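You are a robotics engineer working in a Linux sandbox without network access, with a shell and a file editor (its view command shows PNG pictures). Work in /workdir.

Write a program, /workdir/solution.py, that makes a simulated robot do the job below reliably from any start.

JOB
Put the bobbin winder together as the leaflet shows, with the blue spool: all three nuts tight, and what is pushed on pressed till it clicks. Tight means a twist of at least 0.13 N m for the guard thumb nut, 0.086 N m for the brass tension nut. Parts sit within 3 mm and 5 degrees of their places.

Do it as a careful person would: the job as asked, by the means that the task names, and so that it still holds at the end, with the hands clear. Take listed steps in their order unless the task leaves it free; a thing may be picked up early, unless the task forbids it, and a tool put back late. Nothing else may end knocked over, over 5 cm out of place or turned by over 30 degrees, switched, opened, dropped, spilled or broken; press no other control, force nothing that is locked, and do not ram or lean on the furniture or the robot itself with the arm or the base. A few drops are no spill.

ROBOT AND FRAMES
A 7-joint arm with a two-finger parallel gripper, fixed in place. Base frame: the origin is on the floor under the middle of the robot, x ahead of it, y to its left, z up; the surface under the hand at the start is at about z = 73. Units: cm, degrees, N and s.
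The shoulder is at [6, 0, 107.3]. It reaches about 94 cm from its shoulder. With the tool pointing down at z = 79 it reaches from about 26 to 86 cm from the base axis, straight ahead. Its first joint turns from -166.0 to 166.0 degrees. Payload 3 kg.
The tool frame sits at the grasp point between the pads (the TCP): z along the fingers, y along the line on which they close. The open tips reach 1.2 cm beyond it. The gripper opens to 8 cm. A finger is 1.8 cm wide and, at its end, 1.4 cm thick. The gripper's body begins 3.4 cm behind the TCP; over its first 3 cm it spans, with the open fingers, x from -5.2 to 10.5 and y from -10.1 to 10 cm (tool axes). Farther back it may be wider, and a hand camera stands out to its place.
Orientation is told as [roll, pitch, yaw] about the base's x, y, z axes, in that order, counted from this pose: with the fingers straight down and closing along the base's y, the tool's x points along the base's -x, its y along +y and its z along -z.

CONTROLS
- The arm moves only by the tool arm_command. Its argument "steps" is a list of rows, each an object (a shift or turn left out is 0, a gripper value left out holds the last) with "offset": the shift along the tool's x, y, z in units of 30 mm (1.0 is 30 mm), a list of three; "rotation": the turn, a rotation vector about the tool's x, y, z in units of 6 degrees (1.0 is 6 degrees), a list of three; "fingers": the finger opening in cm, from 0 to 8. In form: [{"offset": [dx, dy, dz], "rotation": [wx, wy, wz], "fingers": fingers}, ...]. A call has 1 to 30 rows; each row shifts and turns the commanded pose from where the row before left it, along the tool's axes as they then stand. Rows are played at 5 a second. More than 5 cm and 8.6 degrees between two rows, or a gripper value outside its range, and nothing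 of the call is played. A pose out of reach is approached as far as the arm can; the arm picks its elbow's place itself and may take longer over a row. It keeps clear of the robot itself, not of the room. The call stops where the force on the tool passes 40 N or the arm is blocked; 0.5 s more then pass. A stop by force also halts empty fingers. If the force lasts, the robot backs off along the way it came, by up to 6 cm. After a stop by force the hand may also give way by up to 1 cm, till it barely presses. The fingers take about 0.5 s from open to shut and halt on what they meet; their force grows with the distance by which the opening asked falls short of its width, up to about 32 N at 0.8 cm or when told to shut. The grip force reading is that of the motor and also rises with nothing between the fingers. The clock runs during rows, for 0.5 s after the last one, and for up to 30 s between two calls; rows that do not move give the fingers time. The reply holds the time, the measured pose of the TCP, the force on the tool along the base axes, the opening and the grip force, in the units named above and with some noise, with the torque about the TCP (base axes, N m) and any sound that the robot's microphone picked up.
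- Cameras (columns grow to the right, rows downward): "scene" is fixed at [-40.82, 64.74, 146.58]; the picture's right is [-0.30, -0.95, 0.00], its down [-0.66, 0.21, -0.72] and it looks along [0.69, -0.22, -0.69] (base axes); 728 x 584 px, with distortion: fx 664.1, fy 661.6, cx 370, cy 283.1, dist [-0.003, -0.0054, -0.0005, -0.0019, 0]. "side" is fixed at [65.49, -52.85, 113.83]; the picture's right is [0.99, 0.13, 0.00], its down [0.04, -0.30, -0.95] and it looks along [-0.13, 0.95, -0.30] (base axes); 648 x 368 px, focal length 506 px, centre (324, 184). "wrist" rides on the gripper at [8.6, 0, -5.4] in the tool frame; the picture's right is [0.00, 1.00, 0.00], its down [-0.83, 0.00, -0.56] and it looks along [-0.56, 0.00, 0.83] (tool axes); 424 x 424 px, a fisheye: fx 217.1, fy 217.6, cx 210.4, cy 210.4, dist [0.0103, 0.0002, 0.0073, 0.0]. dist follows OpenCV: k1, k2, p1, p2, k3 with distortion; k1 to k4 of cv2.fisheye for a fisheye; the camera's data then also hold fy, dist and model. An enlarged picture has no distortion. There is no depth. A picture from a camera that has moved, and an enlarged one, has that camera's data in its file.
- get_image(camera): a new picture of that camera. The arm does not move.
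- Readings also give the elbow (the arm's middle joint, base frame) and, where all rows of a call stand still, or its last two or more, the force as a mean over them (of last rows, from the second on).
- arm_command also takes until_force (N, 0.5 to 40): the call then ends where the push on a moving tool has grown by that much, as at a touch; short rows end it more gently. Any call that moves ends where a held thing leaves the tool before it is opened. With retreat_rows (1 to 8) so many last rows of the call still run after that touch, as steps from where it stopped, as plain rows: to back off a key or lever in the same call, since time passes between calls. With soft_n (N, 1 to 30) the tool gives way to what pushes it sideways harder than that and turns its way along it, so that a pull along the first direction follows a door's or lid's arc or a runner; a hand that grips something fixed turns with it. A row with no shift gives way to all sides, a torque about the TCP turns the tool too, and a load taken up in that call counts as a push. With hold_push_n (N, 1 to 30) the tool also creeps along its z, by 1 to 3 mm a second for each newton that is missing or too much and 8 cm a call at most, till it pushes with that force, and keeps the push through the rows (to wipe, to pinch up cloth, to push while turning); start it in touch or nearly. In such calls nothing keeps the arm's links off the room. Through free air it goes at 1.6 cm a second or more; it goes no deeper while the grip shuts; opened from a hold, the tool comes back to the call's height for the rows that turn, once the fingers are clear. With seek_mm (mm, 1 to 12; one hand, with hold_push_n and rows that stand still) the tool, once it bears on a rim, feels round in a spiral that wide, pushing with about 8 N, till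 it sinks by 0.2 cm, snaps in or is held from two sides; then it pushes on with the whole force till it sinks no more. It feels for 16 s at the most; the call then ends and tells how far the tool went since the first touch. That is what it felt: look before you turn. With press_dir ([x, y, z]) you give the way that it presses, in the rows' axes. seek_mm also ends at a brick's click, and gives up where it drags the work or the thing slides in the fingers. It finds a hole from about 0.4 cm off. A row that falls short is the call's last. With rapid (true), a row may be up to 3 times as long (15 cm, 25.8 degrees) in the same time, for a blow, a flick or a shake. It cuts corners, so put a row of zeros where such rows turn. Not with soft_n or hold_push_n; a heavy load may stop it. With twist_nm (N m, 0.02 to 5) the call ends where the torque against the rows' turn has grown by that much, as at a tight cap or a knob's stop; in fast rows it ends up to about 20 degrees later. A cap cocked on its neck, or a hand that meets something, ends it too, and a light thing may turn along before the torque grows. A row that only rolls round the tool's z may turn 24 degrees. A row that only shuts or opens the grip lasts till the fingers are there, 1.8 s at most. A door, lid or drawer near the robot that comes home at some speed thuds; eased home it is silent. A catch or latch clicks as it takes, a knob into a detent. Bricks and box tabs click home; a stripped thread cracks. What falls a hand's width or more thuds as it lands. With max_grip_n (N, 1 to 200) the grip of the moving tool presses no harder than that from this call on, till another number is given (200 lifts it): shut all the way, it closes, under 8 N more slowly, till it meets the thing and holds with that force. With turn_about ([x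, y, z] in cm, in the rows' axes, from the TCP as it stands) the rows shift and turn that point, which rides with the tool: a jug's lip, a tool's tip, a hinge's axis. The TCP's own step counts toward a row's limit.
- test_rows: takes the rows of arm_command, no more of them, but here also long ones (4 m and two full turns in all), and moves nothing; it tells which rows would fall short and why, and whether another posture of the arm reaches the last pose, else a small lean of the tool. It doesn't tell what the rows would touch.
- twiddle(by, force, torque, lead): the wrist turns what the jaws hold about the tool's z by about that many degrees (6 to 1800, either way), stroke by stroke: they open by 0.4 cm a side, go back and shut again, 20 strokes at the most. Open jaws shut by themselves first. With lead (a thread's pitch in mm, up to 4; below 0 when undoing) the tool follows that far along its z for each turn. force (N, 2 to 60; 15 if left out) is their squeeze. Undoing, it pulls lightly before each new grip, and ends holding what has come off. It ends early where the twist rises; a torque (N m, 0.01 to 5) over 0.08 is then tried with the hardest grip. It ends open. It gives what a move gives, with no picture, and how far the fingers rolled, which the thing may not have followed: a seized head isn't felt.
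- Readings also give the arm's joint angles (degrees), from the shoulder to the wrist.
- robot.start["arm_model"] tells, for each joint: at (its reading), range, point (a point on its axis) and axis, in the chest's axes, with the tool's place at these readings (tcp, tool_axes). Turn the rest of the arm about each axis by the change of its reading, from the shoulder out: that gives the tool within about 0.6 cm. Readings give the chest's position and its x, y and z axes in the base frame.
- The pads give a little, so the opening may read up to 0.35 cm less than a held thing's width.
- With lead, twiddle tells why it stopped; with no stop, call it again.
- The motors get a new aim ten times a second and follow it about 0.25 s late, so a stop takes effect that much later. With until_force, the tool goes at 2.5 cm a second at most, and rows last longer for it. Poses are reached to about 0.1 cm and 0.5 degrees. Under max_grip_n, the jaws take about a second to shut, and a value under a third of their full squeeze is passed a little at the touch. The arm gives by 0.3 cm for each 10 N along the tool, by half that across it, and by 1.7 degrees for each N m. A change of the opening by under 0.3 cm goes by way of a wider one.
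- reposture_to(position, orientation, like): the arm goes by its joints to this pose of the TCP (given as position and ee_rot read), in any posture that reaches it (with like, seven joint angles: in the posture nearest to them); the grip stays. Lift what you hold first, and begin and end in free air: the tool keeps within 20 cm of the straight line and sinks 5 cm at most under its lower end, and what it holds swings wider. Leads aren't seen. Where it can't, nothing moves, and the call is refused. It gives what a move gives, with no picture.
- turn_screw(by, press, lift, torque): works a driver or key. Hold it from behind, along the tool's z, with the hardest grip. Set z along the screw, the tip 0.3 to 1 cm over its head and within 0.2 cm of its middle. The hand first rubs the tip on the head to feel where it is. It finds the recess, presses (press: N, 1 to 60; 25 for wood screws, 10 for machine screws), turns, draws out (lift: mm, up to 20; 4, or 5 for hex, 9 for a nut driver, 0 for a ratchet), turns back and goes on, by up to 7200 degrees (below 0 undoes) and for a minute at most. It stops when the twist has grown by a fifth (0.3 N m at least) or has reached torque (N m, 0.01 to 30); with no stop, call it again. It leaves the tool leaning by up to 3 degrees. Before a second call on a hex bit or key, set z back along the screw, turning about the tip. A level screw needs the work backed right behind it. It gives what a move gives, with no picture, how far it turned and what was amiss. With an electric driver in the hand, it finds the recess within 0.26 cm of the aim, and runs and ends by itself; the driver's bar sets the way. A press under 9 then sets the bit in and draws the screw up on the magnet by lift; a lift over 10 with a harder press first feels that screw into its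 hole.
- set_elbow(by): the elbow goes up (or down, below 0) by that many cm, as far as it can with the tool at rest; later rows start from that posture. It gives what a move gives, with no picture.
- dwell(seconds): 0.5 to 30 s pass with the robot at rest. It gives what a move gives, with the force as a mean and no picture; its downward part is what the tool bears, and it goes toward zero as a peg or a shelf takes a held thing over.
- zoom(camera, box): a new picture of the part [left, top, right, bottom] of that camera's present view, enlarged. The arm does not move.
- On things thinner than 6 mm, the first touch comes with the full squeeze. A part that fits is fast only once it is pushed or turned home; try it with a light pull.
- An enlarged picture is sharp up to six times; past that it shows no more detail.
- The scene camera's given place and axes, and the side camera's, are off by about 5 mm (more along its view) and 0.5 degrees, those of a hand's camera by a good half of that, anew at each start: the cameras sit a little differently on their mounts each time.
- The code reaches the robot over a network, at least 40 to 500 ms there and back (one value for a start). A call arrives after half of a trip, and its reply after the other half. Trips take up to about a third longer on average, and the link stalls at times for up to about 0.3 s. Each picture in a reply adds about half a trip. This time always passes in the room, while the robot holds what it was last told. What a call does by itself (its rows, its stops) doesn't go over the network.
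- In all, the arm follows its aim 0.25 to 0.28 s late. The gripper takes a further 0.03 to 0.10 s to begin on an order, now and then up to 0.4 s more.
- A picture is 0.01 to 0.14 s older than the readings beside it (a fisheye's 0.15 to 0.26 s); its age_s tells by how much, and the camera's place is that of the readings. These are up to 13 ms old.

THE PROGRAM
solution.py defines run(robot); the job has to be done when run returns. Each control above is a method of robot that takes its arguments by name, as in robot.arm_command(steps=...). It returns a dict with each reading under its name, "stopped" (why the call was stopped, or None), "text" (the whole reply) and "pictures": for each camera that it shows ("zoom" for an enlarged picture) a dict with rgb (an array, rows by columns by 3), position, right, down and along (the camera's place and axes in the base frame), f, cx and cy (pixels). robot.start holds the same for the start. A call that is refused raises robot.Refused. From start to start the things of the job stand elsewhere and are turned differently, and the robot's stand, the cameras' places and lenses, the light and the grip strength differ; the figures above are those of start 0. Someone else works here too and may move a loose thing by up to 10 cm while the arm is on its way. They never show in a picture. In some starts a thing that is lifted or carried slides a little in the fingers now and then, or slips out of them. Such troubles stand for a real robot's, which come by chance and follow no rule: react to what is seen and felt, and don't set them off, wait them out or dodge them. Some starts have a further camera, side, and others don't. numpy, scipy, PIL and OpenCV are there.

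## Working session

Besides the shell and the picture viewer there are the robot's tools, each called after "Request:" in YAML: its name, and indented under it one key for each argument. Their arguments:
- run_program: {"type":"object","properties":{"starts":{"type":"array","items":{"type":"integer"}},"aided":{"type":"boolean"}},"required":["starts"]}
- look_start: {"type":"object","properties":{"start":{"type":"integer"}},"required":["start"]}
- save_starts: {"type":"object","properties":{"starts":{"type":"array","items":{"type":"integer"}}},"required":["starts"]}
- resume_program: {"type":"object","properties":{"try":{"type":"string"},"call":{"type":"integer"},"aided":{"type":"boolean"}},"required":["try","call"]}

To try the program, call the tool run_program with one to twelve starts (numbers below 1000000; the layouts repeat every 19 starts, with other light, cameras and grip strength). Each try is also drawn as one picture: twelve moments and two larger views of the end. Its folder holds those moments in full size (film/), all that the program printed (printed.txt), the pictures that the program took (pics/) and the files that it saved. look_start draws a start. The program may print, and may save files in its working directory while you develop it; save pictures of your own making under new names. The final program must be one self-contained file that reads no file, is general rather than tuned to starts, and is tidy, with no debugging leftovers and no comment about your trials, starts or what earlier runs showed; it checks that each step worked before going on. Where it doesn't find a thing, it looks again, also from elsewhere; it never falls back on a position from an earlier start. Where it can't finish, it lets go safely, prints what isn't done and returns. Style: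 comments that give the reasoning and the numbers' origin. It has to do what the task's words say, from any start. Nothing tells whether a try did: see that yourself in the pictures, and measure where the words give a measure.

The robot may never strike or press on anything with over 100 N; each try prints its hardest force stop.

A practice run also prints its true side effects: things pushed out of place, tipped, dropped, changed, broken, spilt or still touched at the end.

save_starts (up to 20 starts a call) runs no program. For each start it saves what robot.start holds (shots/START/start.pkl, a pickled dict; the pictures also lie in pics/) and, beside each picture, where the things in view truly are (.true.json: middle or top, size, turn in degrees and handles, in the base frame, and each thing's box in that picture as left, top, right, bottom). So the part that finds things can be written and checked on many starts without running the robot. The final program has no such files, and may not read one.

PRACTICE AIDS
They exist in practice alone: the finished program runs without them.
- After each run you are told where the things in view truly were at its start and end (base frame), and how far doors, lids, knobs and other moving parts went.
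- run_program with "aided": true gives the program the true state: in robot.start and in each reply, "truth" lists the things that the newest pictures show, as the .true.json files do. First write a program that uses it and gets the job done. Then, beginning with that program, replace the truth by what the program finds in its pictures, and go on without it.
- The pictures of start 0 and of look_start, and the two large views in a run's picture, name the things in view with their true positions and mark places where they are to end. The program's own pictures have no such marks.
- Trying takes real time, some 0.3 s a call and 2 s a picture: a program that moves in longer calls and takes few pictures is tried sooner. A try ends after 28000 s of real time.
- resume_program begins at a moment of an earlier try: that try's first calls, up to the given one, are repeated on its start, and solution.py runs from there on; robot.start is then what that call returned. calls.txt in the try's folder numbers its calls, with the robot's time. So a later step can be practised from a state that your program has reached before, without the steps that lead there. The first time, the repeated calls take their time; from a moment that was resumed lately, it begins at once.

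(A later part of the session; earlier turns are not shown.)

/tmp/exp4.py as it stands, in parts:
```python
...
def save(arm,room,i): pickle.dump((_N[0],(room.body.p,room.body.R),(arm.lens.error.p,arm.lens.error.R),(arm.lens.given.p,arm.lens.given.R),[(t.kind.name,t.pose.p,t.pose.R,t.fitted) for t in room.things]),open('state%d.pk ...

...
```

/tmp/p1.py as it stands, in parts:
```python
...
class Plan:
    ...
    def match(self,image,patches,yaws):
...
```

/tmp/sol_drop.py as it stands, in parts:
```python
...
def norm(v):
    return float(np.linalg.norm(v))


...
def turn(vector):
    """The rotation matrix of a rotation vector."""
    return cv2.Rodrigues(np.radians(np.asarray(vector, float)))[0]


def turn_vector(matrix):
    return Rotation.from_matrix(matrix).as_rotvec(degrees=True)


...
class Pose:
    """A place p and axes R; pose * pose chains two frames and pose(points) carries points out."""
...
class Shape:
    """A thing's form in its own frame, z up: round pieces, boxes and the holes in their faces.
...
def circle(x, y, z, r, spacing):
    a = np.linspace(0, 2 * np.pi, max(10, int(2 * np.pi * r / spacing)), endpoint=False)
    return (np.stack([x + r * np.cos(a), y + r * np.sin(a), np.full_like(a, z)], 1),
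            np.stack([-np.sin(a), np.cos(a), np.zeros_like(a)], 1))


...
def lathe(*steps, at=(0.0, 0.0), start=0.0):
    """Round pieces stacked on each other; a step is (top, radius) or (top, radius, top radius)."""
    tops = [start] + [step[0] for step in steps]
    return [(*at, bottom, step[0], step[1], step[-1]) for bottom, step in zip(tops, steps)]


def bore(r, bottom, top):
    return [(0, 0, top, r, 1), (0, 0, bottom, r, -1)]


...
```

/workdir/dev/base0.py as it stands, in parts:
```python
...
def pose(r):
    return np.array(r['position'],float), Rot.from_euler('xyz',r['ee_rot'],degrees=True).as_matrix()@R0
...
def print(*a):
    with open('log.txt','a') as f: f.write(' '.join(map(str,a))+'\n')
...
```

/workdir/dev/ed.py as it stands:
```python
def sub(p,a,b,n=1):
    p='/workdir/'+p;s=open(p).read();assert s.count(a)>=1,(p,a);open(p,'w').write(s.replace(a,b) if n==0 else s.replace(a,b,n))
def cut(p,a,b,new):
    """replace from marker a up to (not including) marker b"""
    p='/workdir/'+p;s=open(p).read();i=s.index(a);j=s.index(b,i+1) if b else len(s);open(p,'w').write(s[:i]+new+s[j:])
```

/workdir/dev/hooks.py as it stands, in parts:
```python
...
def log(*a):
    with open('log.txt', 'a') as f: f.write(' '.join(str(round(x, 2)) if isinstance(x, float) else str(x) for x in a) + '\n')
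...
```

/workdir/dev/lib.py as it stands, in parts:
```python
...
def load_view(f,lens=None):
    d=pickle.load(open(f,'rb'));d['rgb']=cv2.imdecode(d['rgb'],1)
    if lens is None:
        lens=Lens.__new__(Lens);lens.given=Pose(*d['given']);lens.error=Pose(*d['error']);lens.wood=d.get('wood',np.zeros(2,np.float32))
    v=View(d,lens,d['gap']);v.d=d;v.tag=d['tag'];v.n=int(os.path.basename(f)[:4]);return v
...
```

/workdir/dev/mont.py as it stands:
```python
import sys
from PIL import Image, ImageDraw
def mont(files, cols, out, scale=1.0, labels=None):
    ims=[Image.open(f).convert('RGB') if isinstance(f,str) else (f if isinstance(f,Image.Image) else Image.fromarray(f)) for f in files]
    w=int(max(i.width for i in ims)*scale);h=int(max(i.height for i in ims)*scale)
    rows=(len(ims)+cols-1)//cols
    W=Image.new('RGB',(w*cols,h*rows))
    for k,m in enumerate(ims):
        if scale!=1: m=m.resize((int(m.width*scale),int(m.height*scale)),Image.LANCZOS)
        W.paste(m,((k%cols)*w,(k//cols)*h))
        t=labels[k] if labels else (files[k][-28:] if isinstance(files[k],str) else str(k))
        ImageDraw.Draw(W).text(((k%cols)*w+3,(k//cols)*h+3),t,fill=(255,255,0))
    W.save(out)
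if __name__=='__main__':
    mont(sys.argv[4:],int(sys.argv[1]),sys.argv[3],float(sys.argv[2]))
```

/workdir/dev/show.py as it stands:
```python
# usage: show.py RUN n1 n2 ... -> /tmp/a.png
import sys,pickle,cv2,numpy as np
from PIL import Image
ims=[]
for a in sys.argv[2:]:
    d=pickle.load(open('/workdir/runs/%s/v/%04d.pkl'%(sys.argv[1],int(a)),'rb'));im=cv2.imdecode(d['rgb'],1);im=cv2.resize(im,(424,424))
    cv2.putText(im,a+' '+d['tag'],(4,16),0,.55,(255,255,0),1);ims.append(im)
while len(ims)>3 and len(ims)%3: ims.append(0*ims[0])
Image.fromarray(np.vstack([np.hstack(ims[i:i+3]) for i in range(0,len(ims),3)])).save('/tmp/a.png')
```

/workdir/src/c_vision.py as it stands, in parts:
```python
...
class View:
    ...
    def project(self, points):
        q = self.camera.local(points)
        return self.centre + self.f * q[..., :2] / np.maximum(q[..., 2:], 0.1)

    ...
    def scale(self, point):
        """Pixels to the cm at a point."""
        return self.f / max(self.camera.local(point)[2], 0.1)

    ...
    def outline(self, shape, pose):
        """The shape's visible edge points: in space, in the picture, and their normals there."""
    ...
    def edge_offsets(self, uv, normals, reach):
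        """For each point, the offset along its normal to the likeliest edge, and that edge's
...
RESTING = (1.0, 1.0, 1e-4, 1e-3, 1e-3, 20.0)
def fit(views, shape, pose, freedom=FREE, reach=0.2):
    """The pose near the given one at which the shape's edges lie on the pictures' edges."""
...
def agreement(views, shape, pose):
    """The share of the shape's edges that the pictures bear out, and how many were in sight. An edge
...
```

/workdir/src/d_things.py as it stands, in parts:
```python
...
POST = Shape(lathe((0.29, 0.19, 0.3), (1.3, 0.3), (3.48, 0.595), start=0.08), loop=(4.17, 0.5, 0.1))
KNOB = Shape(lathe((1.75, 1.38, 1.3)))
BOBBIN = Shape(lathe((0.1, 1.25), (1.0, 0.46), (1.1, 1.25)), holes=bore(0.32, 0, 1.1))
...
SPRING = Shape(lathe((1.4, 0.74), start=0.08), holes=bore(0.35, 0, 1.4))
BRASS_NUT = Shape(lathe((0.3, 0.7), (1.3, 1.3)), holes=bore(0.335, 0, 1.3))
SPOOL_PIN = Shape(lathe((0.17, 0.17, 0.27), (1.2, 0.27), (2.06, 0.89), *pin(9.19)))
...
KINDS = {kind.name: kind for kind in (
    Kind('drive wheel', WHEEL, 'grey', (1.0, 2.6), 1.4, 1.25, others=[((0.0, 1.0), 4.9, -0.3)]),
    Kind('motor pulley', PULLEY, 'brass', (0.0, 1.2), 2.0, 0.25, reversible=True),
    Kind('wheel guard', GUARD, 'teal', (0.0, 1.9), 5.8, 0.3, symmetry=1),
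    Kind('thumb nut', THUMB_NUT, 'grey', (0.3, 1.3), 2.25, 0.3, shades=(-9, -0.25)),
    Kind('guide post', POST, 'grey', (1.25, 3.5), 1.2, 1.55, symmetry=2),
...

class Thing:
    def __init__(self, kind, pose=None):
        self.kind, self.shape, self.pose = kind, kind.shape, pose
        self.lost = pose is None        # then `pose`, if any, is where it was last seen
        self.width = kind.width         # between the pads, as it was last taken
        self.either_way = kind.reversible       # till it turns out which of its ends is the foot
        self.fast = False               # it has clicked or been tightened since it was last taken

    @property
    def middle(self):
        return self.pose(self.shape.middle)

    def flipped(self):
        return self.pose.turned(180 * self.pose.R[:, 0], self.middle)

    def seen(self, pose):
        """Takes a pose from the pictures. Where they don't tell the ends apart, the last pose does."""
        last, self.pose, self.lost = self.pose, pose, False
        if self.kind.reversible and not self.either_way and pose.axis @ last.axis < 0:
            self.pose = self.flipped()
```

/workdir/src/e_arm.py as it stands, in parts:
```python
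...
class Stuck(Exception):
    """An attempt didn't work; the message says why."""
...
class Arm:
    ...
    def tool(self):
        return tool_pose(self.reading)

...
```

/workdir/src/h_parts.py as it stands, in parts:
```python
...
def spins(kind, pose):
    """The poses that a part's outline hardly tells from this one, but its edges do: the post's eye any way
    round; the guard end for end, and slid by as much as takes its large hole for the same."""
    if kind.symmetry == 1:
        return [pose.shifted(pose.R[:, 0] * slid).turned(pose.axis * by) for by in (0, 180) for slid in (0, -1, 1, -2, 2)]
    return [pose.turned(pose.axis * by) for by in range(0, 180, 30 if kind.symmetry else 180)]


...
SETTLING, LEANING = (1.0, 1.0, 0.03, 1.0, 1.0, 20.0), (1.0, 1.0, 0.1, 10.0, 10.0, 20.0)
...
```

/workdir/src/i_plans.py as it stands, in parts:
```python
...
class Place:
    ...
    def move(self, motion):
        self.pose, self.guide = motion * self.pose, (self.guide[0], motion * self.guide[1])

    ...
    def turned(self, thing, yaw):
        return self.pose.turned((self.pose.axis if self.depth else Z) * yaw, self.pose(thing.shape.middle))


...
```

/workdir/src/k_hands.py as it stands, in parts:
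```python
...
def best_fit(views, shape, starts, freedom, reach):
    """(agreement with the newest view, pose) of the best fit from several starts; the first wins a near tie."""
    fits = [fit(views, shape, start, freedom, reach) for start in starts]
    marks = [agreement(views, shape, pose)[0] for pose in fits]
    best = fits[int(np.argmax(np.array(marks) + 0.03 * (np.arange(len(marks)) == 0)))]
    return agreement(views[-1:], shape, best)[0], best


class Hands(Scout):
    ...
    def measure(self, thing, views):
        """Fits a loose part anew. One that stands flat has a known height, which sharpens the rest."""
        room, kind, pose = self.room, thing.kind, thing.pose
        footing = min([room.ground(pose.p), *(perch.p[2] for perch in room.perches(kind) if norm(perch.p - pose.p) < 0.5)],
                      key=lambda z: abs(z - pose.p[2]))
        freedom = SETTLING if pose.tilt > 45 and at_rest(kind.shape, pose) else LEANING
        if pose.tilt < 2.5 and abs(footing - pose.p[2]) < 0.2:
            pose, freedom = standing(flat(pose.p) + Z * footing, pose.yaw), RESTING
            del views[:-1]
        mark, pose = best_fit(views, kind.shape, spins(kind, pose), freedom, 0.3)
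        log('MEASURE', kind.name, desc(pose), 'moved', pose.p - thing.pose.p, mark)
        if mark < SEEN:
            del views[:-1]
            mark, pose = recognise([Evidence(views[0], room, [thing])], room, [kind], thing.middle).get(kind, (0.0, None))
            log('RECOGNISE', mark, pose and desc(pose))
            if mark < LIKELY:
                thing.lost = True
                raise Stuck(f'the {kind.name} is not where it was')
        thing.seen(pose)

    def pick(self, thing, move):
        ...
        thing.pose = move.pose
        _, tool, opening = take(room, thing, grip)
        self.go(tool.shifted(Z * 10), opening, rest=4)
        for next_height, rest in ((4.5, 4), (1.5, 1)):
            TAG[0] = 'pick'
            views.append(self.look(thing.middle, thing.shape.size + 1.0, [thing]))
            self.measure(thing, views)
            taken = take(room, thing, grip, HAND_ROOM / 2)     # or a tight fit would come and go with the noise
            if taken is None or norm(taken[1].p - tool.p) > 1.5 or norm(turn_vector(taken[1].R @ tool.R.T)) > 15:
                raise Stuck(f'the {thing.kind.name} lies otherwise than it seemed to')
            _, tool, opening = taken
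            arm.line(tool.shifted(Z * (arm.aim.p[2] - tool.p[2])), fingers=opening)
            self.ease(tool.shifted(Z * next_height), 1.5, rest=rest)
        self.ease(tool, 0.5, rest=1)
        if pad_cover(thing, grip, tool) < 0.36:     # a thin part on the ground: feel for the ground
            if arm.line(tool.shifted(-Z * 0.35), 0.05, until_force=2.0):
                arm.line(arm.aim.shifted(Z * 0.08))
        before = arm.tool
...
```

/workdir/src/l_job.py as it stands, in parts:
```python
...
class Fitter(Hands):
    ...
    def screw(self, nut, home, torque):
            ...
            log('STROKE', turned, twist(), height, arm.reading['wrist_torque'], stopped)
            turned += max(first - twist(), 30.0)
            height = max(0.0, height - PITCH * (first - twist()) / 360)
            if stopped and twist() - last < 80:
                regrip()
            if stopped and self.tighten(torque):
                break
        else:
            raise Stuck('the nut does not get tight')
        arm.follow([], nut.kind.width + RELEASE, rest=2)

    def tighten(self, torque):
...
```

```bash
cd /workdir && grep -B1 "MEASURE speed knob .*tilt 17\|MEASURE thumb nut .*tilt \(17\|89\)\|MEASURE brass nut .*tilt 90" runs/020_start9/log.txt runs/023_start35/log.txt runs/020_start1/log.txt | grep look | cut -c1-100
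cat > /tmp/collar.py <<'E'
exec(open('/workdir/dev/lib.py').read())
def scan(run,ns,R,p0,tilt,yaw=0):
    vs=[load_view(f'/workdir/runs/{run}/v/{n:04d}.pkl') for n in ns]
    for r in (0.7,0.74,0.78,0.8,0.82,0.85,0.9):
        row=[]
        for h in (0.25,0.3,0.35,0.4):
            S=Shape(lathe((h,r),(1.3,R)),holes=bore(0.335,0,1.3))
            m=[]
            for v in vs:
                p=fit([v],S,Pose(p0,turn(Z*yaw)@turn(Y*tilt)),(1,1,.3,1,1,20),0.3);m.append(agreement([v],S,p)[0])
            row.append(np.mean(m))
        print(r,np.round(row,2),p.p)
scan('024_start106',[759,762],1.3,(20.06,60.94,75.15),180)
scan('023_start35',[2062,2065],1.1,(41.92,41.8,80.6),180)
E
python3 /tmp/collar.py
```

```text
runs/020_start9/log.txt-   #720 look pick [60.96 44.   74.  ] 2.63
runs/020_start9/log.txt-   #723 look pick [60.92 44.03 73.99] 2.63
runs/023_start35/log.txt-   #2062 look pick [41.9  41.89 79.86] 2.28
runs/023_start35/log.txt-   #2065 look pick [41.94 41.85 79.9 ] 2.28
runs/023_start35/log.txt-   #2087 look pick [53.09 37.55 74.98] 2.28
runs/023_start35/log.txt-   #2090 look pick [53.12 37.5  74.96] 2.28
runs/020_start1/log.txt-   #867 look pick [25.26 48.06 78.5 ] 2.45
runs/020_start1/log.txt-   #870 look pick [25.19 48.12 78.47] 2.45
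0.7 [0.67 0.73 0.7  0.7 ] [20.066 60.961 75.361]
0.74 [0.68 0.74 0.73 0.75] [20.064 60.955 75.347]
0.78 [0.78 0.81 0.87 0.87] [20.065 60.954 75.346]
0.8 [0.8  0.91 0.87 0.84] [20.06  60.966 75.338]
0.82 [0.84 0.88 0.81 0.76] [20.065 60.964 75.358]
0.85 [0.75 0.78 0.77 0.73] [20.06  60.962 75.353]
0.9 [0.74 0.79 0.79 0.79] [20.066 60.963 75.347]
0.7 [0.71 0.84 0.68 0.64] [41.867 41.553 80.789]
0.74 [0.67 0.72 0.64 0.58] [41.845 41.491 80.837]
0.78 [0.64 0.74 0.6  0.6 ] [41.822 41.414 80.882]
0.8 [0.66 0.75 0.61 0.57] [41.848 41.447 80.856]
0.82 [0.65 0.72 0.59 0.55] [41.859 41.536 80.805]
0.85 [0.62 0.71 0.58 0.62] [41.911 41.734 80.677]
0.9 [0.61 0.69 0.62 0.62] [41.91  41.7   80.689]
```

```bash
cd /workdir && sed -i 's/BRASS_NUT = Shape(lathe((0.3, 0.7)/BRASS_NUT = Shape(lathe((0.3, 0.8)/' src/d_things.py && python3 dev/show.py 020_start9 720 723 && cp /tmp/a.png /tmp/b.png && python3 dev/show.py 023_start35 2062 2065 2087 && python3 -c "
from PIL import Image
a,b=Image.open('/tmp/a.png'),Image.open('/tmp/b.png');c=Image.new('RGB',(1272,848));c.paste(a,(0,0));c.paste(b,(0,424));c.save('/tmp/a.png')"
```

```text
(no output)
```

View /tmp/a.png

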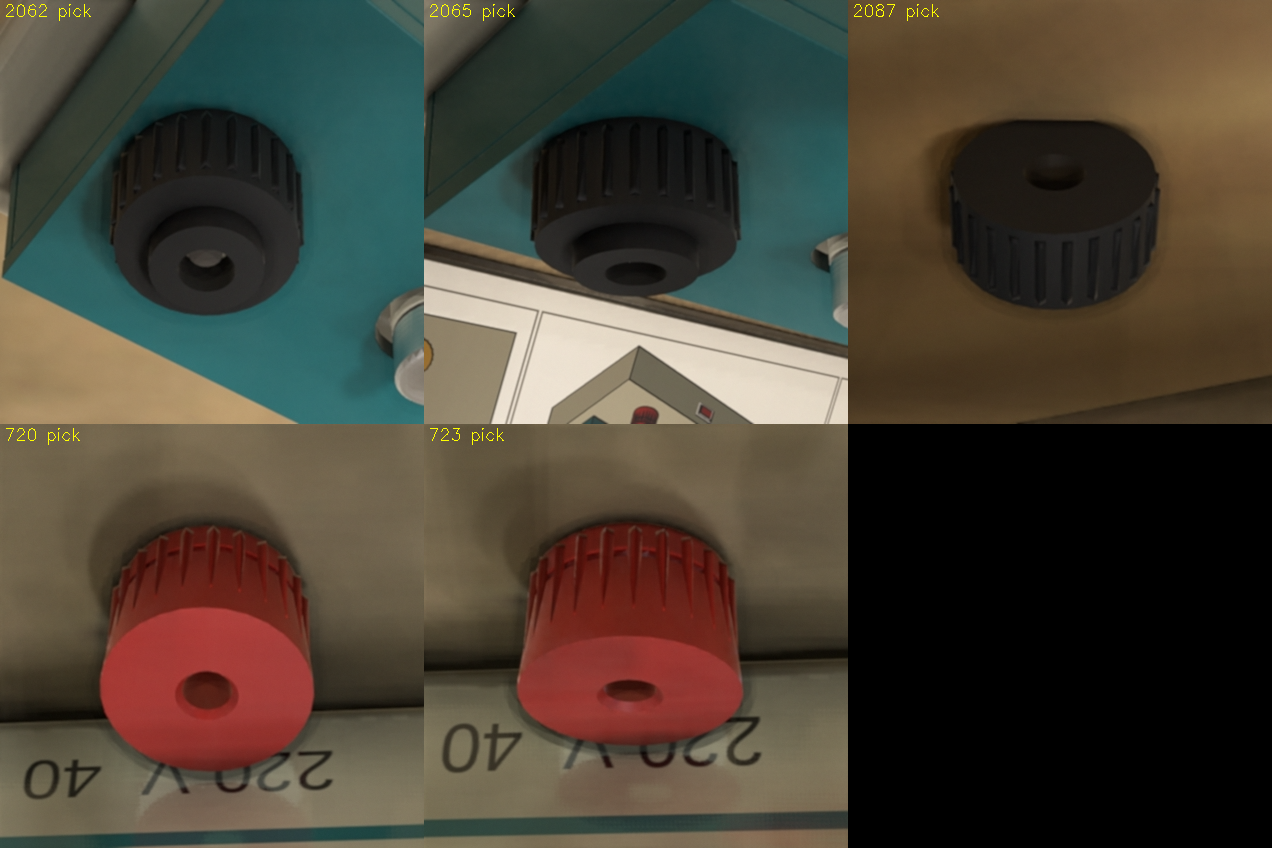

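```bash
cd /workdir && sed -i 's/KNOB = Shape(lathe((1.75, 1.38, 1.3)))/KNOB = Shape(lathe((1.75, 1.38, 1.3)), holes=[(0, 0, 0, 0.4, -1)])/' src/d_things.py
cat > dev/fliptest.py <<'E'
exec(open('/workdir/dev/lib.py').read())
import re
res=collections.defaultdict(list)
for f in sorted(glob.glob('/workdir/runs/0[12][90-9]_start*/log.txt')):
    run=f.split('/')[-2]
    if int(run[:3])<19: continue
    L=open(f).read().split('\n')
    for a,b in zip(L,L[1:]):
        m=re.match(r'MEASURE (thumb nut|brass nut|speed knob|spool cap|drive wheel) \[(.*?)\] tilt (\S+) yaw (\S+)',b);n=re.match(r'\s+#(\d+) look pick',a)
        if not(m and n): continue
        tilt=float(m[3])
        if 10<tilt<170: continue
        kind=KINDS[m[1]];p=np.array(m[2].split(),float)
        try: v=load_view(f'/workdir/runs/{run}/v/{int(n[1]):04d}.pkl')
        except FileNotFoundError: continue
        th=Thing(kind,Pose(p,turn(Y*(180 if tilt>90 else 0))))
        ms=[best_fit([v],kind.shape,[q],RESTING,0.3)[0] for q in (th.pose,th.flipped())]
        if tilt>90: ms=ms[::-1]
        res[m[1]].append((round(ms[1]-ms[0],2),round(ms[0],2),round(ms[1],2),run,int(n[1])))
for k,r in res.items():
    r.sort(reverse=True);print(k,len(r),'median',r[len(r)//2][:3]);print('  ',*r[:9],sep='\n   ')
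E
python3 dev/fliptest.py
```

```text
drive wheel 78 median (-0.65, 0.82, 0.17)
  
   (0.04, 0.12, 0.16, '020_start14', 93)
   (-0.42, 0.87, 0.45, '023_start23', 121)
   (-0.49, 0.84, 0.35, '023_start23', 118)
   (-0.55, 0.8, 0.25, '023_start23', 147)
   (-0.55, 0.79, 0.24, '020_start11', 109)
   (-0.55, 0.77, 0.22, '020_start9', 133)
   (-0.56, 0.81, 0.25, '023_start11', 89)
   (-0.56, 0.79, 0.23, '023_start11', 92)
   (-0.56, 0.79, 0.23, '020_start11', 112)
thumb nut 178 median (-0.41, 0.89, 0.49)
  
   (0.35, 0.5, 0.85, '023_start35', 2065)
   (0.26, 0.54, 0.8, '023_start35', 1103)
   (0.23, 0.58, 0.81, '023_start35', 997)
   (0.21, 0.59, 0.8, '023_start35', 1000)
   (0.21, 0.57, 0.78, '023_start35', 1822)
   (0.19, 0.6, 0.79, '023_start35', 2062)
   (0.18, 0.41, 0.6, '023_start35', 2057)
   (0.04, 0.69, 0.73, '023_start35', 1943)
   (-0.0, 0.13, 0.13, '024_start106', 200)
speed knob 60 median (-0.26, 0.69, 0.43)
  
   (0.21, 0.43, 0.64, '020_start9', 720)
   (0.19, 0.5, 0.69, '020_start9', 723)
   (-0.08, 0.57, 0.49, '023_start35', 2845)
   (-0.11, 0.57, 0.46, '023_start35', 2848)
   (-0.16, 0.72, 0.56, '023_start37', 561)
   (-0.18, 0.62, 0.44, '020_start14', 508)
   (-0.19, 0.71, 0.52, '019_start2', 416)
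   (-0.19, 0.67, 0.48, '023_start36', 612)
   (-0.19, 0.65, 0.46, '020_start9', 773)
brass nut 72 median (-0.42, 0.88, 0.47)
  
   (0.33, 0.59, 0.92, '024_start106', 762)
   (0.28, 0.63, 0.91, '024_start106', 759)
   (-0.0, 0.17, 0.17, '020_start9', 1010)
   (-0.17, 0.76, 0.59, '023_start35', 3536)
   (-0.23, 0.62, 0.39, '023_start37', 753)
   (-0.25, 0.56, 0.32, '023_start13', 1043)
   (-0.34, 0.89, 0.55, '023_start37', 750)
   (-0.34, 0.88, 0.54, '023_start34', 911)
   (-0.34, 0.88, 0.53, '019_start7', 649)
spool cap 48 median (-0.54, 0.84, 0.3)
  
   (-0.44, 0.81, 0.37, '024_start101', 678)
   (-0.45, 0.79, 0.34, '024_start103', 715)
   (-0.47, 0.86, 0.4, '023_start37', 950)
   (-0.47, 0.84, 0.37, '020_start9', 1315)
   (-0.47, 0.78, 0.31, '019_start8', 743)
   (-0.48, 0.81, 0.33, '024_start100', 771)
   (-0.49, 0.9, 0.41, '024_start104', 714)
   (-0.5, 0.83, 0.33, '019_start12', 725)
   (-0.5, 0.81, 0.31, '024_start100', 768)
```

```bash
cd /workdir && cat > /tmp/e.py <<'E'
exec(open('/workdir/dev/ed.py').read())
sub('src/d_things.py','''class Thing:
''','''def flipped(shape, pose):
    return pose.turned(180 * pose.R[:, 0], pose(shape.middle))


class Thing:
''')
sub('src/d_things.py','''    def flipped(self):
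        return self.pose.turned(180 * self.pose.R[:, 0], self.middle)

''','''    def flip(self):
        self.pose = flipped(self.shape, self.pose)

''')
sub('src/d_things.py','''            self.pose = self.flipped()
''','''            self.flip()
''')
E
python3 /tmp/e.py; grep -n "flipped()" src/*.py dev/*.py; awk '/^STEP 5/{p=1} /^STEP 6/{p=0} p' runs/024_start105/log.txt | cut -c1-200 | sed -n 22,75p
```

```text
src/i_plans.py:256:        poses.append(thing.flipped())
src/l_job.py:168:                thing.pose, thing.either_way = thing.flipped(), False
dev/fliptest.py:17:        ms=[best_fit([v],kind.shape,[q],RESTING,0.3)[0] for q in (th.pose,th.flipped())]
   #344 t=662 mv {'steps': 6, 'until_force': 6.0}  [40.2, 39.1, 82.5] [0.2, 62.1, 131.3] F [1.1, 0.2, 0.1] gap 1.06 34.4 ['mean force: [0.05, 0.02, -0.44]']
   #345 look guide [40.85 38.2  78.01] 2.5
GUIDE [-0.05 -0.02 -0.  ] 0.86 50
   #346 look hold [40.9  38.3  82.31] 3.02
HOLD guide post [ 0.1   0.02 -0.  ] [0.22 0.02 0.42] 0.67
   #347 t=663 mv {'steps': 1}  [40.04, 39.08, 82.55] [0.3, 62.0, 136.6] F [0.2, -0.3, 0.4] gap 1.06 34.3 
   #348 t=664 mv {'steps': 3, 'until_force': 6.0}  [40.1, 39.04, 82.05] [0.3, 62.0, 136.5] F [1.1, -0.3, -0.1] gap 1.06 33.6 ['mean force: [-0.32, 0.07, -0.73]']
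   #349 t=666 mv {'steps': 3, 'until_force': 6.0}  [40.09, 39.04, 81.47] [1.3, 62.2, 137.4] F [-0.2, -0.8, -1.0] gap 1.06 33.9 ['mean force: [-0.16, -0.18, -0.56]']
   #350 t=667 mv {'steps': 3, 'until_force': 6.0}  [40.05, 38.92, 81.37] [0.3, 62.0, 136.5] F [0.9, -0.5, -0.2] gap 1.06 34.1 ['mean force: [-0.2, -0.1, -0.4]']
MISS [ 0.04 -0.04 -0.01]
   #351 t=670 mv {'steps': 11, 'until_force': 3.0, 'soft_n': 2.0}  [40.02, 38.93, 80.22] [0.3, 62.0, 136.5] F [1.2, -1.0, 0.8] gap 1.06 34.3 
SLIDE 0.39
   #352 t=671 mv {'steps': 2} f=2.06 [40.02, 38.94, 80.23] [0.3, 62.0, 136.5] F [0.0, 0.3, -0.9] gap 2.04 0.0 ['mean force: [0.17, 0.25, -0.27]']
   #353 t=674 mv {'steps': 3, 'until_force': 6.0}  [39.94, 38.94, 84.28] [0.3, 62.0, 136.5] F [0.4, 0.0, 0.3] gap 2.04 0.1 
   #354 test True [40.8  38.18 80.11]
   #355 test True [40.85 38.2  80.01]
MOVE guide post [40.8  38.18 77.36] tilt 0.0 yaw 41.1 r 51.66 (1.25, 3.5) (False, np.int64(180), 0, 0, 0, 0) None
   #356 t=679 mv {'steps': 21} f=2.80 [40.88, 38.28, 90.16] [-0.2, 0.2, 89.9] F [0.9, -0.7, -0.1] gap 2.77 0.1 ['mean force: [0.24, 0.07, 0.08]']
   #357 look pick [40.8  38.18 79.79] 3.42
MEASURE guide post [40.81 38.3  77.21] tilt 0.0 yaw 33.4 moved [ 0.01  0.12 -0.15] 0.69
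   #358 t=680 mv {'steps': 1} f=2.80 [40.79, 38.34, 90.17] [-0.2, 0.2, 89.9] F [0.5, 0.6, -0.3] gap 2.77 0.0 
   #359 t=684 mv {'steps': 8, 'until_force': 6.0}  [40.88, 38.23, 84.53] [0.3, 0.1, 90.0] F [0.3, 0.0, 0.1] gap 2.77 0.0 ['mean force: [-0.1, 0.05, -0.04]']
   #360 look pick [40.81 38.3  79.64] 3.42
MEASURE guide post [40.82 38.41 77.21] tilt 0.0 yaw 34.4 moved [0.01 0.11 0.  ] 0.66
   #361 t=685 mv {'steps': 1} f=2.80 [40.81, 38.35, 84.51] [0.3, 0.1, 90.0] F [0.3, -0.1, -0.5] gap 2.77 0.1 
   #362 t=688 mv {'steps': 4, 'until_force': 6.0}  [40.71, 38.48, 81.39] [-0.3, -0.1, 89.9] F [0.1, 0.6, -1.0] gap 2.77 0.1 
   #363 t=689 mv {'steps': 4, 'until_force': 6.0}  [40.8, 38.41, 79.82] [-0.3, -0.1, 89.9] F [-0.1, 0.2, -0.7] gap 2.77 0.1 
   #364 t=690 mv {'steps': 2} f=0.00 [40.8, 38.41, 79.83] [-0.3, -0.1, 89.9] F [-0.6, -0.2, 1.3] gap 1.1 34.1 ['mean force: [0.25, -0.25, 0.27]']
GRIP guide post 1.1 1.2 34.1 miss [-0.02  0.   -0.14] [0.   0.   0.01]
   #365 t=692 mv {'steps': 4, 'until_force': 15.0}  [40.84, 38.41, 82.86] [-0.3, -0.1, 89.9] F [0.4, -0.6, -0.7] gap 1.1 33.9 
   #366 test True [40.85 38.2  79.87]
   #367 t=696 mv {'steps': 12}  [40.88, 38.19, 85.3] [0.0, -0.2, 96.7] F [-0.4, -0.7, -0.1] gap 1.1 33.9 ['mean force: [0.16, 0.0, -0.46]']
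   #368 look body [40.85 38.2  77.26] 9.0
BODY [-0.08 -0.01 -0.  ] -0.07 0.78 502
   #369 t=698 mv {'steps': 6, 'until_force': 6.0}  [40.78, 38.2, 82.67] [0.0, -0.2, 96.7] F [-0.1, 0.4, -1.1] gap 1.1 34.3 ['mean force: [0.11, -0.06, 0.21]']
   #370 look guide [40.77 38.19 78.01] 2.5
GUIDE [0.01 0.03 0.  ] 0.79 138
   #371 look hold [40.78 38.2  82.49] 3.02
HOLD guide post [ 0.01 -0.01 -0.06] [ 0.26  2.61 -0.  ] 0.73
   #372 t=700 mv {'steps': 1}  [40.77, 38.2, 82.56] [0.2, -1.4, 96.7] F [0.1, -0.5, -0.6] gap 1.1 34.5 
   #373 t=701 mv {'steps': 3, 'until_force': 6.0}  [40.69, 38.32, 82.17] [0.2, -1.4, 96.7] F [-0.2, 0.4, 0.0] gap 1.1 33.4 ['mean force: [-0.13, 0.16, -0.36]']
   #374 t=702 mv {'steps': 3, 'until_force': 6.0}  [40.8, 38.23, 81.48] [0.2, -1.4, 96.7] F [0.1, 0.5, 0.5] gap 1.1 33.8 ['mean force: [0.01, -0.04, -0.08]']
MISS [0.03 0.01 0.11]
   #375 t=705 mv {'steps': 20, 'until_force': 3.0, 'soft_n': 2.0}  [40.8, 38.28, 80.63] [0.2, -1.4, 96.7] F [0.5, 0.9, -0.4] gap 1.1 33.8 ["stopped in row 11: the force on the tool changed by as much 
SLIDE 0.81
   #376 t=708 mv {'steps': 8, 'hold_push_n': 4.0, 'press_dir': [0.0244, -0.0035, 0.9997], 'soft_n': 2.0}  [40.79, 38.37, 79.83] [0.2, -1.4, 96.7] F [0.0, 1.0, 0.2] gap 1.1 34.0 ['mean force: [0.1, 1.5
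PUSH 4.0 0.01
   #377 t=710 mv {'steps': 8, 'hold_push_n': 4.0, 'press_dir': [0.0244, -0.0035, 0.9997], 'soft_n': 2.0}  [40.77, 38.38, 79.75] [0.1, -1.4, 96.7] F [-0.7, 0.8, 3.3] gap 1.1 33.7 ['mean force: [-0.59, 
PUSH 4.0 -0.07
   #378 t=712 mv {'steps': 8, 'hold_push_n': 7.0, 'press_dir': [0.0244, -0.0017, 0.9997], 'soft_n': 2.0}  [40.77, 38.38, 79.75] [0.0, -1.4, 96.7] F [-0.5, 0.8, 7.2] gap 1.1 34.4 ['mean force: [-0.81, 
PUSH 7.0 -0.07
   #379 t=714 mv {'steps': 8, 'hold_push_n': 10.0, 'press_dir': [0.0244, -0.0, 0.9997], 'soft_n': 2.0}  [40.77, 38.38, 79.75] [0.0, -1.4, 96.7] F [-1.6, -0.5, 9.5] gap 1.1 34.1 ['mean force: [-1.53, -
PUSH 10.0 -0.07
   #380 t=717 mv {'steps': 8, 'hold_push_n': 13.0, 'press_dir': [0.0244, -0.0, 0.9997], 'soft_n': 2.0}  [40.77, 38.38, 79.75] [0.0, -1.4, 96.7] F [-2.5, -0.4, 11.3] gap 1.1 33.8 ['mean force: [-2.16, 
```

```bash
cd /workdir && awk '/^STEP 5/{p=1} /^STEP 6/{p=0} p' runs/024_start106/log.txt | grep -v " mv \| test " | cut -c1-200; echo;  awk '/^STEP 5/{p=1} /^STEP 6/{p=0} p' runs/024_start107/log.txt | grep -v " mv \| test " | cut -c1-200
```

```text
STEP 5 guide post call 376 t 713.4 cpu 92.58
MOVE guide post [89.03 15.1  74.45] tilt 90.1 yaw 34.3 r 84.39 (1.25, 3.5) (True, np.float64(-145.7321337047713), -35, 0, 0, 60) [79.54 10.52 74.45] tilt 90.1 yaw -67.3
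   #380 look pick [90.39 13.1  74.44] 3.42
MEASURE guide post [89.28 15.24 74.47] tilt 90.7 yaw -20.2 moved [0.25 0.14 0.02] 0.48
STUCK the guide post lies otherwise than it seemed to
MOVE guide post [89.28 15.24 74.47] tilt 90.7 yaw -20.2 r 84.66 (1.25, 3.5) (True, np.float64(29.284345519361317), -35, 0, 0, -60) [79.54 10.52 74.49] tilt 90.7 yaw -116.8
   #386 look pick [90.46 13.13 74.44] 3.42
MEASURE guide post [89.16 15.16 74.47] tilt 90.4 yaw -147.6 moved [-0.12 -0.08 -0.  ] 0.49
STUCK the guide post lies otherwise than it seemed to
MOVE guide post [89.16 15.16 74.47] tilt 90.4 yaw -147.6 r 84.53 (1.25, 3.5) (True, np.float64(32.60683245949748), 25, 0, 0.5, 60) [78.78 11.51 74.47] tilt 90.4 yaw 142.4
   #391 look pick [90.46 13.12 74.45] 3.42
MEASURE guide post [89.26 15.25 74.47] tilt 90.6 yaw 32.0 moved [ 0.1   0.09 -0.  ] 0.53
   #394 look pick [90.53 13.19 74.44] 3.42
MEASURE guide post [89.25 15.26 74.45] tilt 89.8 yaw 32.5 moved [-0.01  0.   -0.02] 0.52
GRIP guide post 1.06 4.12 32.8 miss [-0.09 -0.05 -0.07] [ 0.    0.01 -0.03]
STUCK the guide post cannot be brought to its place as it is held
   #409 look body [60.06 43.97 77.25] 9.0
BODY [ 0.    0.03 -0.  ] 0.03 0.84 637
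   #411 look find [77.3   9.76 73.05] 15.0
   #413 look find [77.3   9.76 73.05] 15.0
REVIEW speed knob 0.81
   #415 look seed [77.6   8.86 74.05] 4.47
SEED [77.6   8.86 74.05] 2.5 [('guide post', 0.59, 89)]
   #417 look seed [63.5   6.16 74.05] 7.94
SEED [63.5   6.16 74.05] 5.9 []
   #419 look seed [75.5  -5.84 74.05] 9.0
SEED [75.5  -5.84 74.05] 9.8 []
   #421 look seed [92.6  16.36 74.05] 3.5
SEED [92.6  16.36 74.05] 1.2 [('guide post', 0.4, 127)]
MOVE guide post [76.62 11.36 74.45] tilt 89.8 yaw 22.9 r 71.53 (1.25, 3.5) (True, np.float64(-157.12336494498453), 0, 0, 0, 0) [78.29  8.47 74.44] tilt 89.8 yaw -83.3
   #425 look pick [77.57  9.12 74.46] 3.42
MEASURE guide post [76.59 11.34 74.43] tilt 89.2 yaw 22.9 moved [-0.04 -0.01 -0.02] 0.69
   #428 look pick [77.53  9.11 74.47] 3.42
MEASURE guide post [76.6  11.35 74.45] tilt 89.8 yaw 22.7 moved [0.01 0.01 0.02] 0.59
GRIP guide post 1.05 1.2 32.9 miss [-0.08  0.01  0.04] [ 0.    0.01 -0.01]
   #442 look body [60.06 44.   77.25] 9.0
BODY [ 0.02 -0.02 -0.  ] -0.0 0.84 634
   #444 look find [75.99  8.19 73.05] 15.0
   #446 look find [75.99  8.19 73.05] 15.0
REVIEW speed knob 0.81
   #448 look seed [75.39  8.19 74.05] 4.72
SEED [75.39  8.19 74.05] 2.7 [('guide post', 0.6, 89)]
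   #450 look seed [61.59  8.19 74.05] 4.12
SEED [61.59  8.19 74.05] 2.1 []
   #452 look seed [75.39 -5.91 74.05] 7.73
SEED [75.39 -5.91 74.05] 5.7 []
   #454 look seed [92.49 16.29 74.05] 3.75
SEED [92.49 16.29 74.05] 1.7 [('guide post', 0.39, 122)]
MOVE guide post [78.35  8.51 74.41] tilt 89.4 yaw -83.5 r 72.85 (1.25, 3.5) (False, np.float64(-263.51821994381794), -53, 0, 0, 0) [63.71 46.69 77.3 ] tilt 0.0 yaw 120.4
   #458 look pick [75.95  8.23 74.43] 3.42
MEASURE guide post [78.36  8.54 74.44] tilt 89.9 yaw -83.5 moved [0.01 0.03 0.03] 0.7
   #461 look pick [75.95  8.26 74.44] 3.42
MEASURE guide post [78.35  8.53 74.45] tilt 89.9 yaw -83.5 moved [-0.01 -0.    0.01] 0.67
GRIP guide post 1.12 1.2 32.9 miss [ 0.06  0.07 -0.06] [0. 0. 0.]
   #470 look body [63.71 46.69 77.3 ] 9.0
BODY [-0.03  0.03 -0.  ] 0.09 0.75 475
   #472 look guide [63.68 46.73 78.05] 2.5
GUIDE [ 0.02 -0.04 -0.  ] 0.85 27
   #473 look hold [63.65 46.79 82.46] 3.02
HOLD guide post [-0.08  0.01  0.1 ] [-1.35  0.81 -1.79] 0.82
THREAD the guide post sits otherwise in the fingers than it should
THREAD the guide post cannot be brought to its place as it is held
THREAD the guide post cannot be brought to its place as it is held
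STUCK the guide post cannot be brought to its place as it is held
   #485 look body [60.05 44.01 77.25] 9.0
BODY [-0.02 -0.06 -0.  ] -0.08 0.85 633
   #487 look find [53.59 31.07 73.05] 15.0
   #489 look find [53.59 31.07 73.05] 15.0
REVIEW blue spool 0.8
   #491 look seed [55.39 31.97 74.05] 3.5
SEED [55.39 31.97 74.05] 0.9 [('guide post', 0.51, 129)]
   #493 look seed [52.99 31.37 74.05] 3.5
SEED [52.99 31.37 74.05] 0.7 [('guide post', 0.42, 91)]
   #495 look seed [37.69 42.77 74.05] 9.0
SEED [37.69 42.77 74.05] 9.3 [('guide post', 0.32, 0)]
   #497 look seed [71.59 26.57 74.05] 9.0
SEED [71.59 26.57 74.05] 15.1 [('guide post', 0.32, 90)]
STUCK there is no way to take the guide post as it lies
   #500 look body [60.04 43.95 77.25] 9.0
BODY [ 0.02  0.04 -0.  ] -0.04 0.85 634
   #502 look find [54.9  31.98 73.05] 15.0
   #504 look find [54.9  31.98 73.05] 15.0
REVIEW blue spool 0.8
   #506 look seed [53.1  31.38 74.05] 3.5
SEED [53.1  31.38 74.05] 0.7 [('guide post', 0.59, 0)]
   #508 look seed [64.8  19.98 74.05] 9.0
SEED [64.8  19.98 74.05] 11.5 [('guide post', 0.33, 89)]
   #510 look seed [36.9  42.48 74.05] 9.0
SEED [36.9  42.48 74.05] 11.3 [('guide post', 0.32, 0)]
MOVE guide post [53.58 31.09 72.99] tilt 0.1 yaw 146.2 r 56.83 (1.25, 3.5) (False, np.int64(165), 0, 0, 0, 0) None
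   #514 look pick [53.58 31.08 75.41] 3.42
MEASURE guide post [53.55 31.07 73.05] tilt 0.0 yaw 145.5 moved [-0.03 -0.02  0.07] 0.68
   #517 look pick [53.55 31.07 75.48] 3.42
MEASURE guide post [53.57 31.04 73.05] tilt 0.0 yaw 142.1 moved [ 0.02 -0.03  0.  ] 0.72
GRIP guide post 1.12 1.2 33.4 miss [0.16 0.06 0.03] [-0.04 -0.04 -0.01]
   #525 look body [63.68 46.7  77.3 ] 9.0
BODY [ 0.01  0.01 -0.  ] 0.01 0.83 530
   #527 look guide [63.69 46.71 78.05] 2.5
GUIDE [0.01 0.04 0.  ] 0.86 138
   #528 look hold [63.71 46.62 82.5 ] 3.02
HOLD guide post [-0.27 -0.01  0.14] [0.05 1.64 0.  ] 0.77
MISS [-0.06 -0.03  0.02]
SLIDE -0.1
   #535 look seat [63.7  46.75 79.73] 3.62
SEAT guide post [ 0.01  0.   -0.03] -1.7 0.77
   #537 look close [63.7  46.76 80.57] 2.5
   #539 look close [63.7  46.76 80.57] 2.5
NOTE close guide post [63.67 46.7  77.36] tilt 0.0 yaw 120.0 [0.72, 0.73]
NOTE post off by -0.43

STEP 5 guide post call 346 t 670.1 cpu 115.7
MOVE guide post [65.19 14.7  74.53] tilt 90.7 yaw 0.3 r 60.99 (1.25, 3.5) (False, np.float64(179.85675079643426), 62, 0, 0, 0) [39.24 44.52 77.34] tilt 0.0 yaw 158.2
   #350 look pick [65.2  17.13 74.5 ] 3.42
MEASURE guide post [65.2  14.69 74.55] tilt 91.1 yaw 2.5 moved [ 0.   -0.01  0.02] 0.48
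   #353 look pick [65.12 17.12 74.5 ] 3.42
MEASURE guide post [65.22 14.72 74.53] tilt 90.8 yaw 3.5 moved [ 0.02  0.02 -0.02] 0.42
RECOGNISE 0.56 [64.89 19.5  74.47] tilt 89.6 yaw 38.6
STUCK the guide post lies otherwise than it seemed to
MOVE guide post [64.89 19.5  74.47] tilt 89.6 yaw 38.6 r 62.03 (1.25, 3.5) (False, np.float64(-178.36406059580145), -62, 0, 0, 0) [39.24 44.52 77.34] tilt 0.0 yaw 158.2
   #358 look pick [64.96 17.08 74.48] 3.42
MEASURE guide post [65.02 19.53 74.47] tilt 89.6 yaw 37.3 moved [0.13 0.03 0.  ] 0.54
   #361 look pick [65.02 17.1  74.49] 3.42
MEASURE guide post [65.07 19.5  74.46] tilt 89.3 yaw 43.0 moved [ 0.05 -0.03 -0.01] 0.4
RECOGNISE 0.57 [65.04 14.53 74.5 ] tilt 90.4 yaw -179.4
STUCK the guide post lies otherwise than it seemed to
MOVE guide post [65.04 14.53 74.5 ] tilt 90.4 yaw -179.4 r 60.81 (1.25, 3.5) (False, np.float64(180.5951428096099), 62, 0, 0, 0) [39.24 44.52 77.34] tilt 0.0 yaw 158.2
   #366 look pick [65.02 16.95 74.48] 3.42
MEASURE guide post [65.04 14.64 74.52] tilt 91.0 yaw -178.8 moved [-0.    0.11  0.02] 0.53
   #369 look pick [64.99 17.07 74.48] 3.42
MEASURE guide post [65.04 14.73 74.49] tilt 89.9 yaw -179.1 moved [-0.01  0.09 -0.03] 0.59
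GRIP guide post 1.08 1.2 22.7 miss [ 0.05  0.07 -0.01] [0.   0.   0.02]
   #378 look body [39.24 44.52 77.34] 9.0
BODY [-0.01  0.03 -0.  ] -0.09 0.77 694
   #380 look guide [39.23 44.55 78.09] 2.5
GUIDE [-0.01  0.14 -0.  ] 0.66 121
   #381 look hold [39.2  44.55 82.43] 3.02
HOLD guide post [ 0.04  0.03 -0.04] [-0.37  1.56  0.7 ] 0.69
MISS [-0.03 -0.01  0.02]
SLIDE 0.44
MOVE guide post [39.22 44.69 77.44] tilt 0.0 yaw 173.3 r 55.68 (1.25, 3.5) (False, np.int64(195), 0, 0, 0, 0) None
   #393 look pick [39.22 44.69 79.86] 3.42
MEASURE guide post [39.23 44.62 77.29] tilt 0.0 yaw 177.3 moved [ 0.01 -0.07 -0.15] 0.71
   #396 look pick [39.23 44.62 79.71] 3.42
MEASURE guide post [39.19 44.72 77.29] tilt 0.0 yaw 178.2 moved [-0.04  0.1   0.  ] 0.66
GRIP guide post 1.15 1.2 21.7 miss [ 0.03 -0.01  0.02] [-0.07  0.03 -0.1 ]
   #404 look body [39.23 44.55 77.34] 9.0
BODY [-0.02 -0.06 -0.  ] 0.29 0.78 540
   #406 look guide [39.19 44.5  78.09] 2.5
GUIDE [ 0.02  0.01 -0.  ] 0.83 137
   #407 look hold [39.18 44.55 82.48] 3.02
HOLD guide post [ 0.14 -0.02 -0.08] [-0.13  1.29  0.  ] 0.73
MISS [-0.03  0.05  0.17]
SLIDE 0.19
PUSH 4.0 -0.12
   #415 look seat [39.21 44.5  79.76] 3.62
SEAT guide post [ 0.   -0.01  0.04] -1.93 0.66
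   #417 look close [39.21 44.52 80.68] 2.5
   #419 look close [39.21 44.52 80.68] 2.5
NOTE close guide post [39.19 44.52 77.37] tilt 0.0 yaw 158.0 [0.72, 0.67]
NOTE post off by -0.37
```

```bash
cd /workdir && sed -i 's/poses.append(thing.flipped())/poses.append(flipped(thing.shape, thing.pose))/' src/i_plans.py && cat > /tmp/e.py <<'E'
exec(open('/workdir/dev/ed.py').read())
sub('src/l_job.py','''                thing.pose, thing.either_way = thing.flipped(), False
''','''                thing.flip()
                thing.either_way = False
''')
sub('src/l_job.py','''        else:
            raise Stuck('the nut does not get tight')
''','''        else:
            nut.flip()      # its thread only catches from the collar's side
            raise Stuck('the nut does not get tight')
''')
sub('src/k_hands.py','''        mark, pose = best_fit(views, kind.shape, spins(kind, pose), freedom, 0.3)
''','''        starts = spins(kind, pose)
        if kind.shape.squat and not (kind.reversible or kind.symmetry):     # a collar or a bore tells its ends apart
            starts.append(flipped(kind.shape, pose))
        mark, pose = best_fit(views, kind.shape, starts, freedom, 0.3)
''')
sub('src/k_hands.py','''            if taken is None or norm(taken[1].p - tool.p) > 1.5 or norm(turn_vector(taken[1].R @ tool.R.T)) > 15:
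''','''            if (taken is None or thing.pose.axis @ move.pose.axis < 0 or norm(taken[1].p - tool.p) > 1.5
                    or norm(turn_vector(taken[1].R @ tool.R.T)) > 15):
''')
E
python3 /tmp/e.py; sed -i 's/th.flipped()/flipped(kind.shape,th.pose)/' dev/fliptest.py;  python3 dev/show.py 024_start107 350 353 361 369 && cp /tmp/a.png /tmp/b.png && python3 dev/show.py 024_start106 380 386  && python3 -c "
from PIL import Image
a,b=Image.open('/tmp/a.png'),Image.open('/tmp/b.png');b.paste(a,(424,424));b.save('/tmp/a.png')"
```

```text
(no output)
```

View /tmp/a.png

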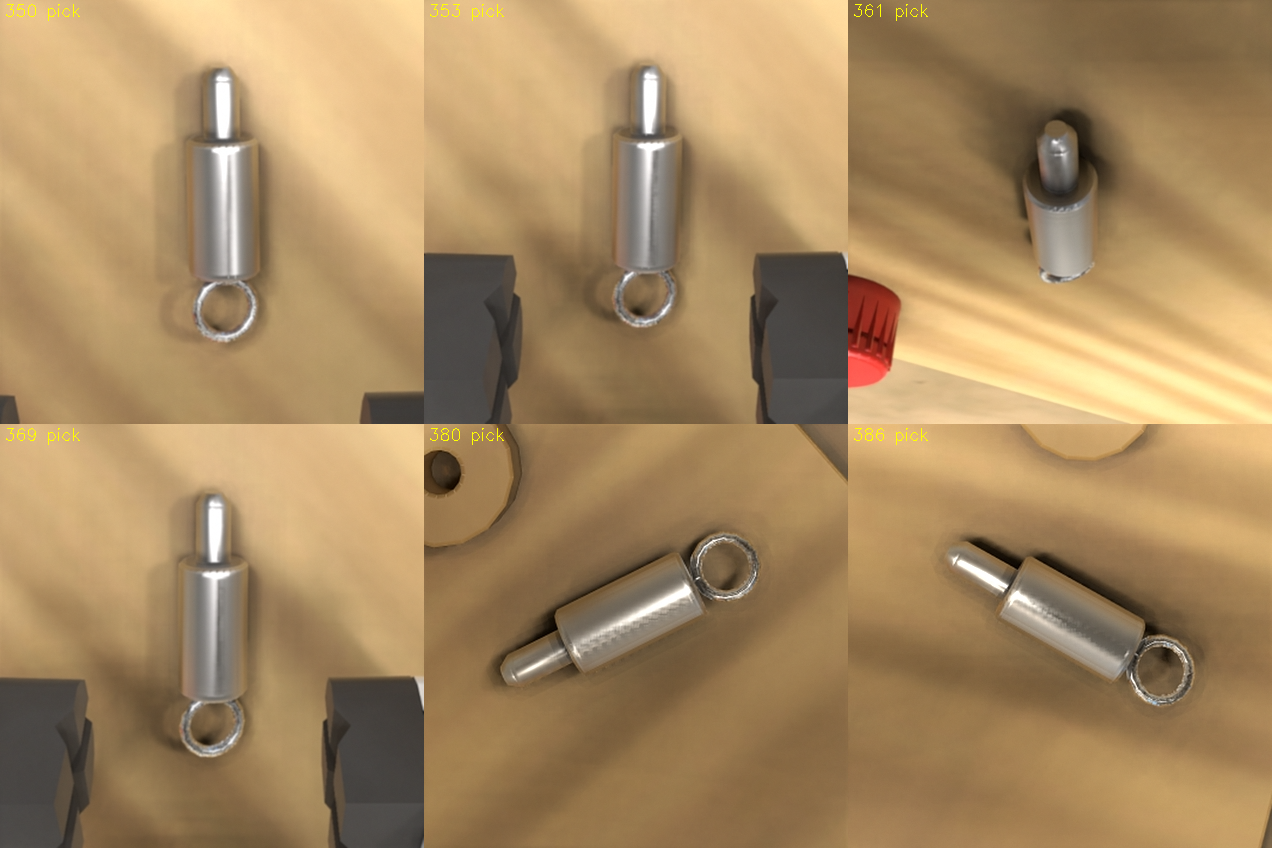

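```bash
cd /workdir && cat > /tmp/p.py <<'E'
exec(open('/workdir/dev/lib.py').read())
from PIL import Image
k=KINDS['guide post'];ims=[]
def lying(p,az,spin): return Pose(p,turn(Z*az)@turn(Y*90)@turn(Z*spin))
for run,n,p,az in [('024_start107',350,(65.1,14.6,74.45),91),('024_start107',353,(65.1,14.6,74.45),91),('024_start107',369,(65.05,14.7,74.45),91),('024_start106',380,(89.25,15.25,74.45),-58),('024_start106',386,(89.25,15.25,74.45),-58),('024_start107',361,(65.05,14.7,74.45),91)]:
    v=load_view(f'/workdir/runs/{run}/v/{n:04d}.pkl')
    rs=[]
    for sp in range(0,180,15):
        q=fit([v],POST,lying(p,az,sp),SETTLING,0.3);rs.append((agreement([v],POST,q)[0],sp,q))
    print(run,n,[round(r[0],2) for r in rs]);q=max(rs,key=lambda r:r[0])[2];print('   ',q.p,q.tilt,np.degrees(np.arcsin(q.R[2,0])))
    pts,uv,nn=v.outline(POST,q);tol=max(1.2,0.02*v.scale(q.p));off,st=v.edge_offsets(uv,nn,tol/0.6);m=st*np.exp(-.5*(off/tol)**2)
    im=cv2.resize(v.rgb,None,fx=2,fy=2,interpolation=cv2.INTER_CUBIC)
    for u,mm in zip(uv,m): cv2.circle(im,(int(u[0]*2+.5),int(u[1]*2+.5)),2,(0,255,0) if mm>.5 else (255,0,0),-1)
    c=(v.project(q(POST.middle))*2).astype(int);im=np.pad(im,((320,320),(320,320),(0,0)));ims.append(cv2.resize(im[c[1]:c[1]+640,c[0]:c[0]+640],(520,520),interpolation=cv2.INTER_AREA))
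Image.fromarray(np.vstack([np.hstack(ims[:3]),np.hstack(ims[3:])])).save('/tmp/a.png')
E
python3 /tmp/p.py
```

```text
024_start107 350 [0.44, 0.33, 0.51, 0.56, 0.52, 0.48, 0.49, 0.49, 0.52, 0.51, 0.45, 0.44]
    [65.04  14.73  74.446] 89.79687246137428 -44.695056083494066
024_start107 353 [0.39, 0.36, 0.42, 0.49, 0.45, 0.44, 0.48, 0.49, 0.43, 0.45, 0.39, 0.39]
    [65.138 14.759 74.4  ] 88.5971318529848 14.856667335412912
024_start107 369 [0.44, 0.53, 0.54, 0.59, 0.6, 0.65, 0.61, 0.6, 0.55, 0.56, 0.54, 0.55]
    [65.037 14.755 74.482] 90.79570092779633 -15.162793246330146
024_start106 380 [0.45, 0.55, 0.63, 0.63, 0.63, 0.66, 0.65, 0.63, 0.63, 0.64, 0.5, 0.44]
    [89.437 15.346 74.474] 90.3002841144672 -14.9605235845622
024_start106 386 [0.45, 0.56, 0.57, 0.6, 0.66, 0.65, 0.62, 0.63, 0.61, 0.57, 0.56, 0.43]
    [89.433 15.327 74.429] 89.1511894196946 -29.991422389797112
024_start107 361 [0.63, 0.61, 0.63, 0.62, 0.65, 0.66, 0.63, 0.63, 0.61, 0.61, 0.59, 0.6]
    [65.041 14.725 74.461] 89.90673218950606 -15.101221182207928
```

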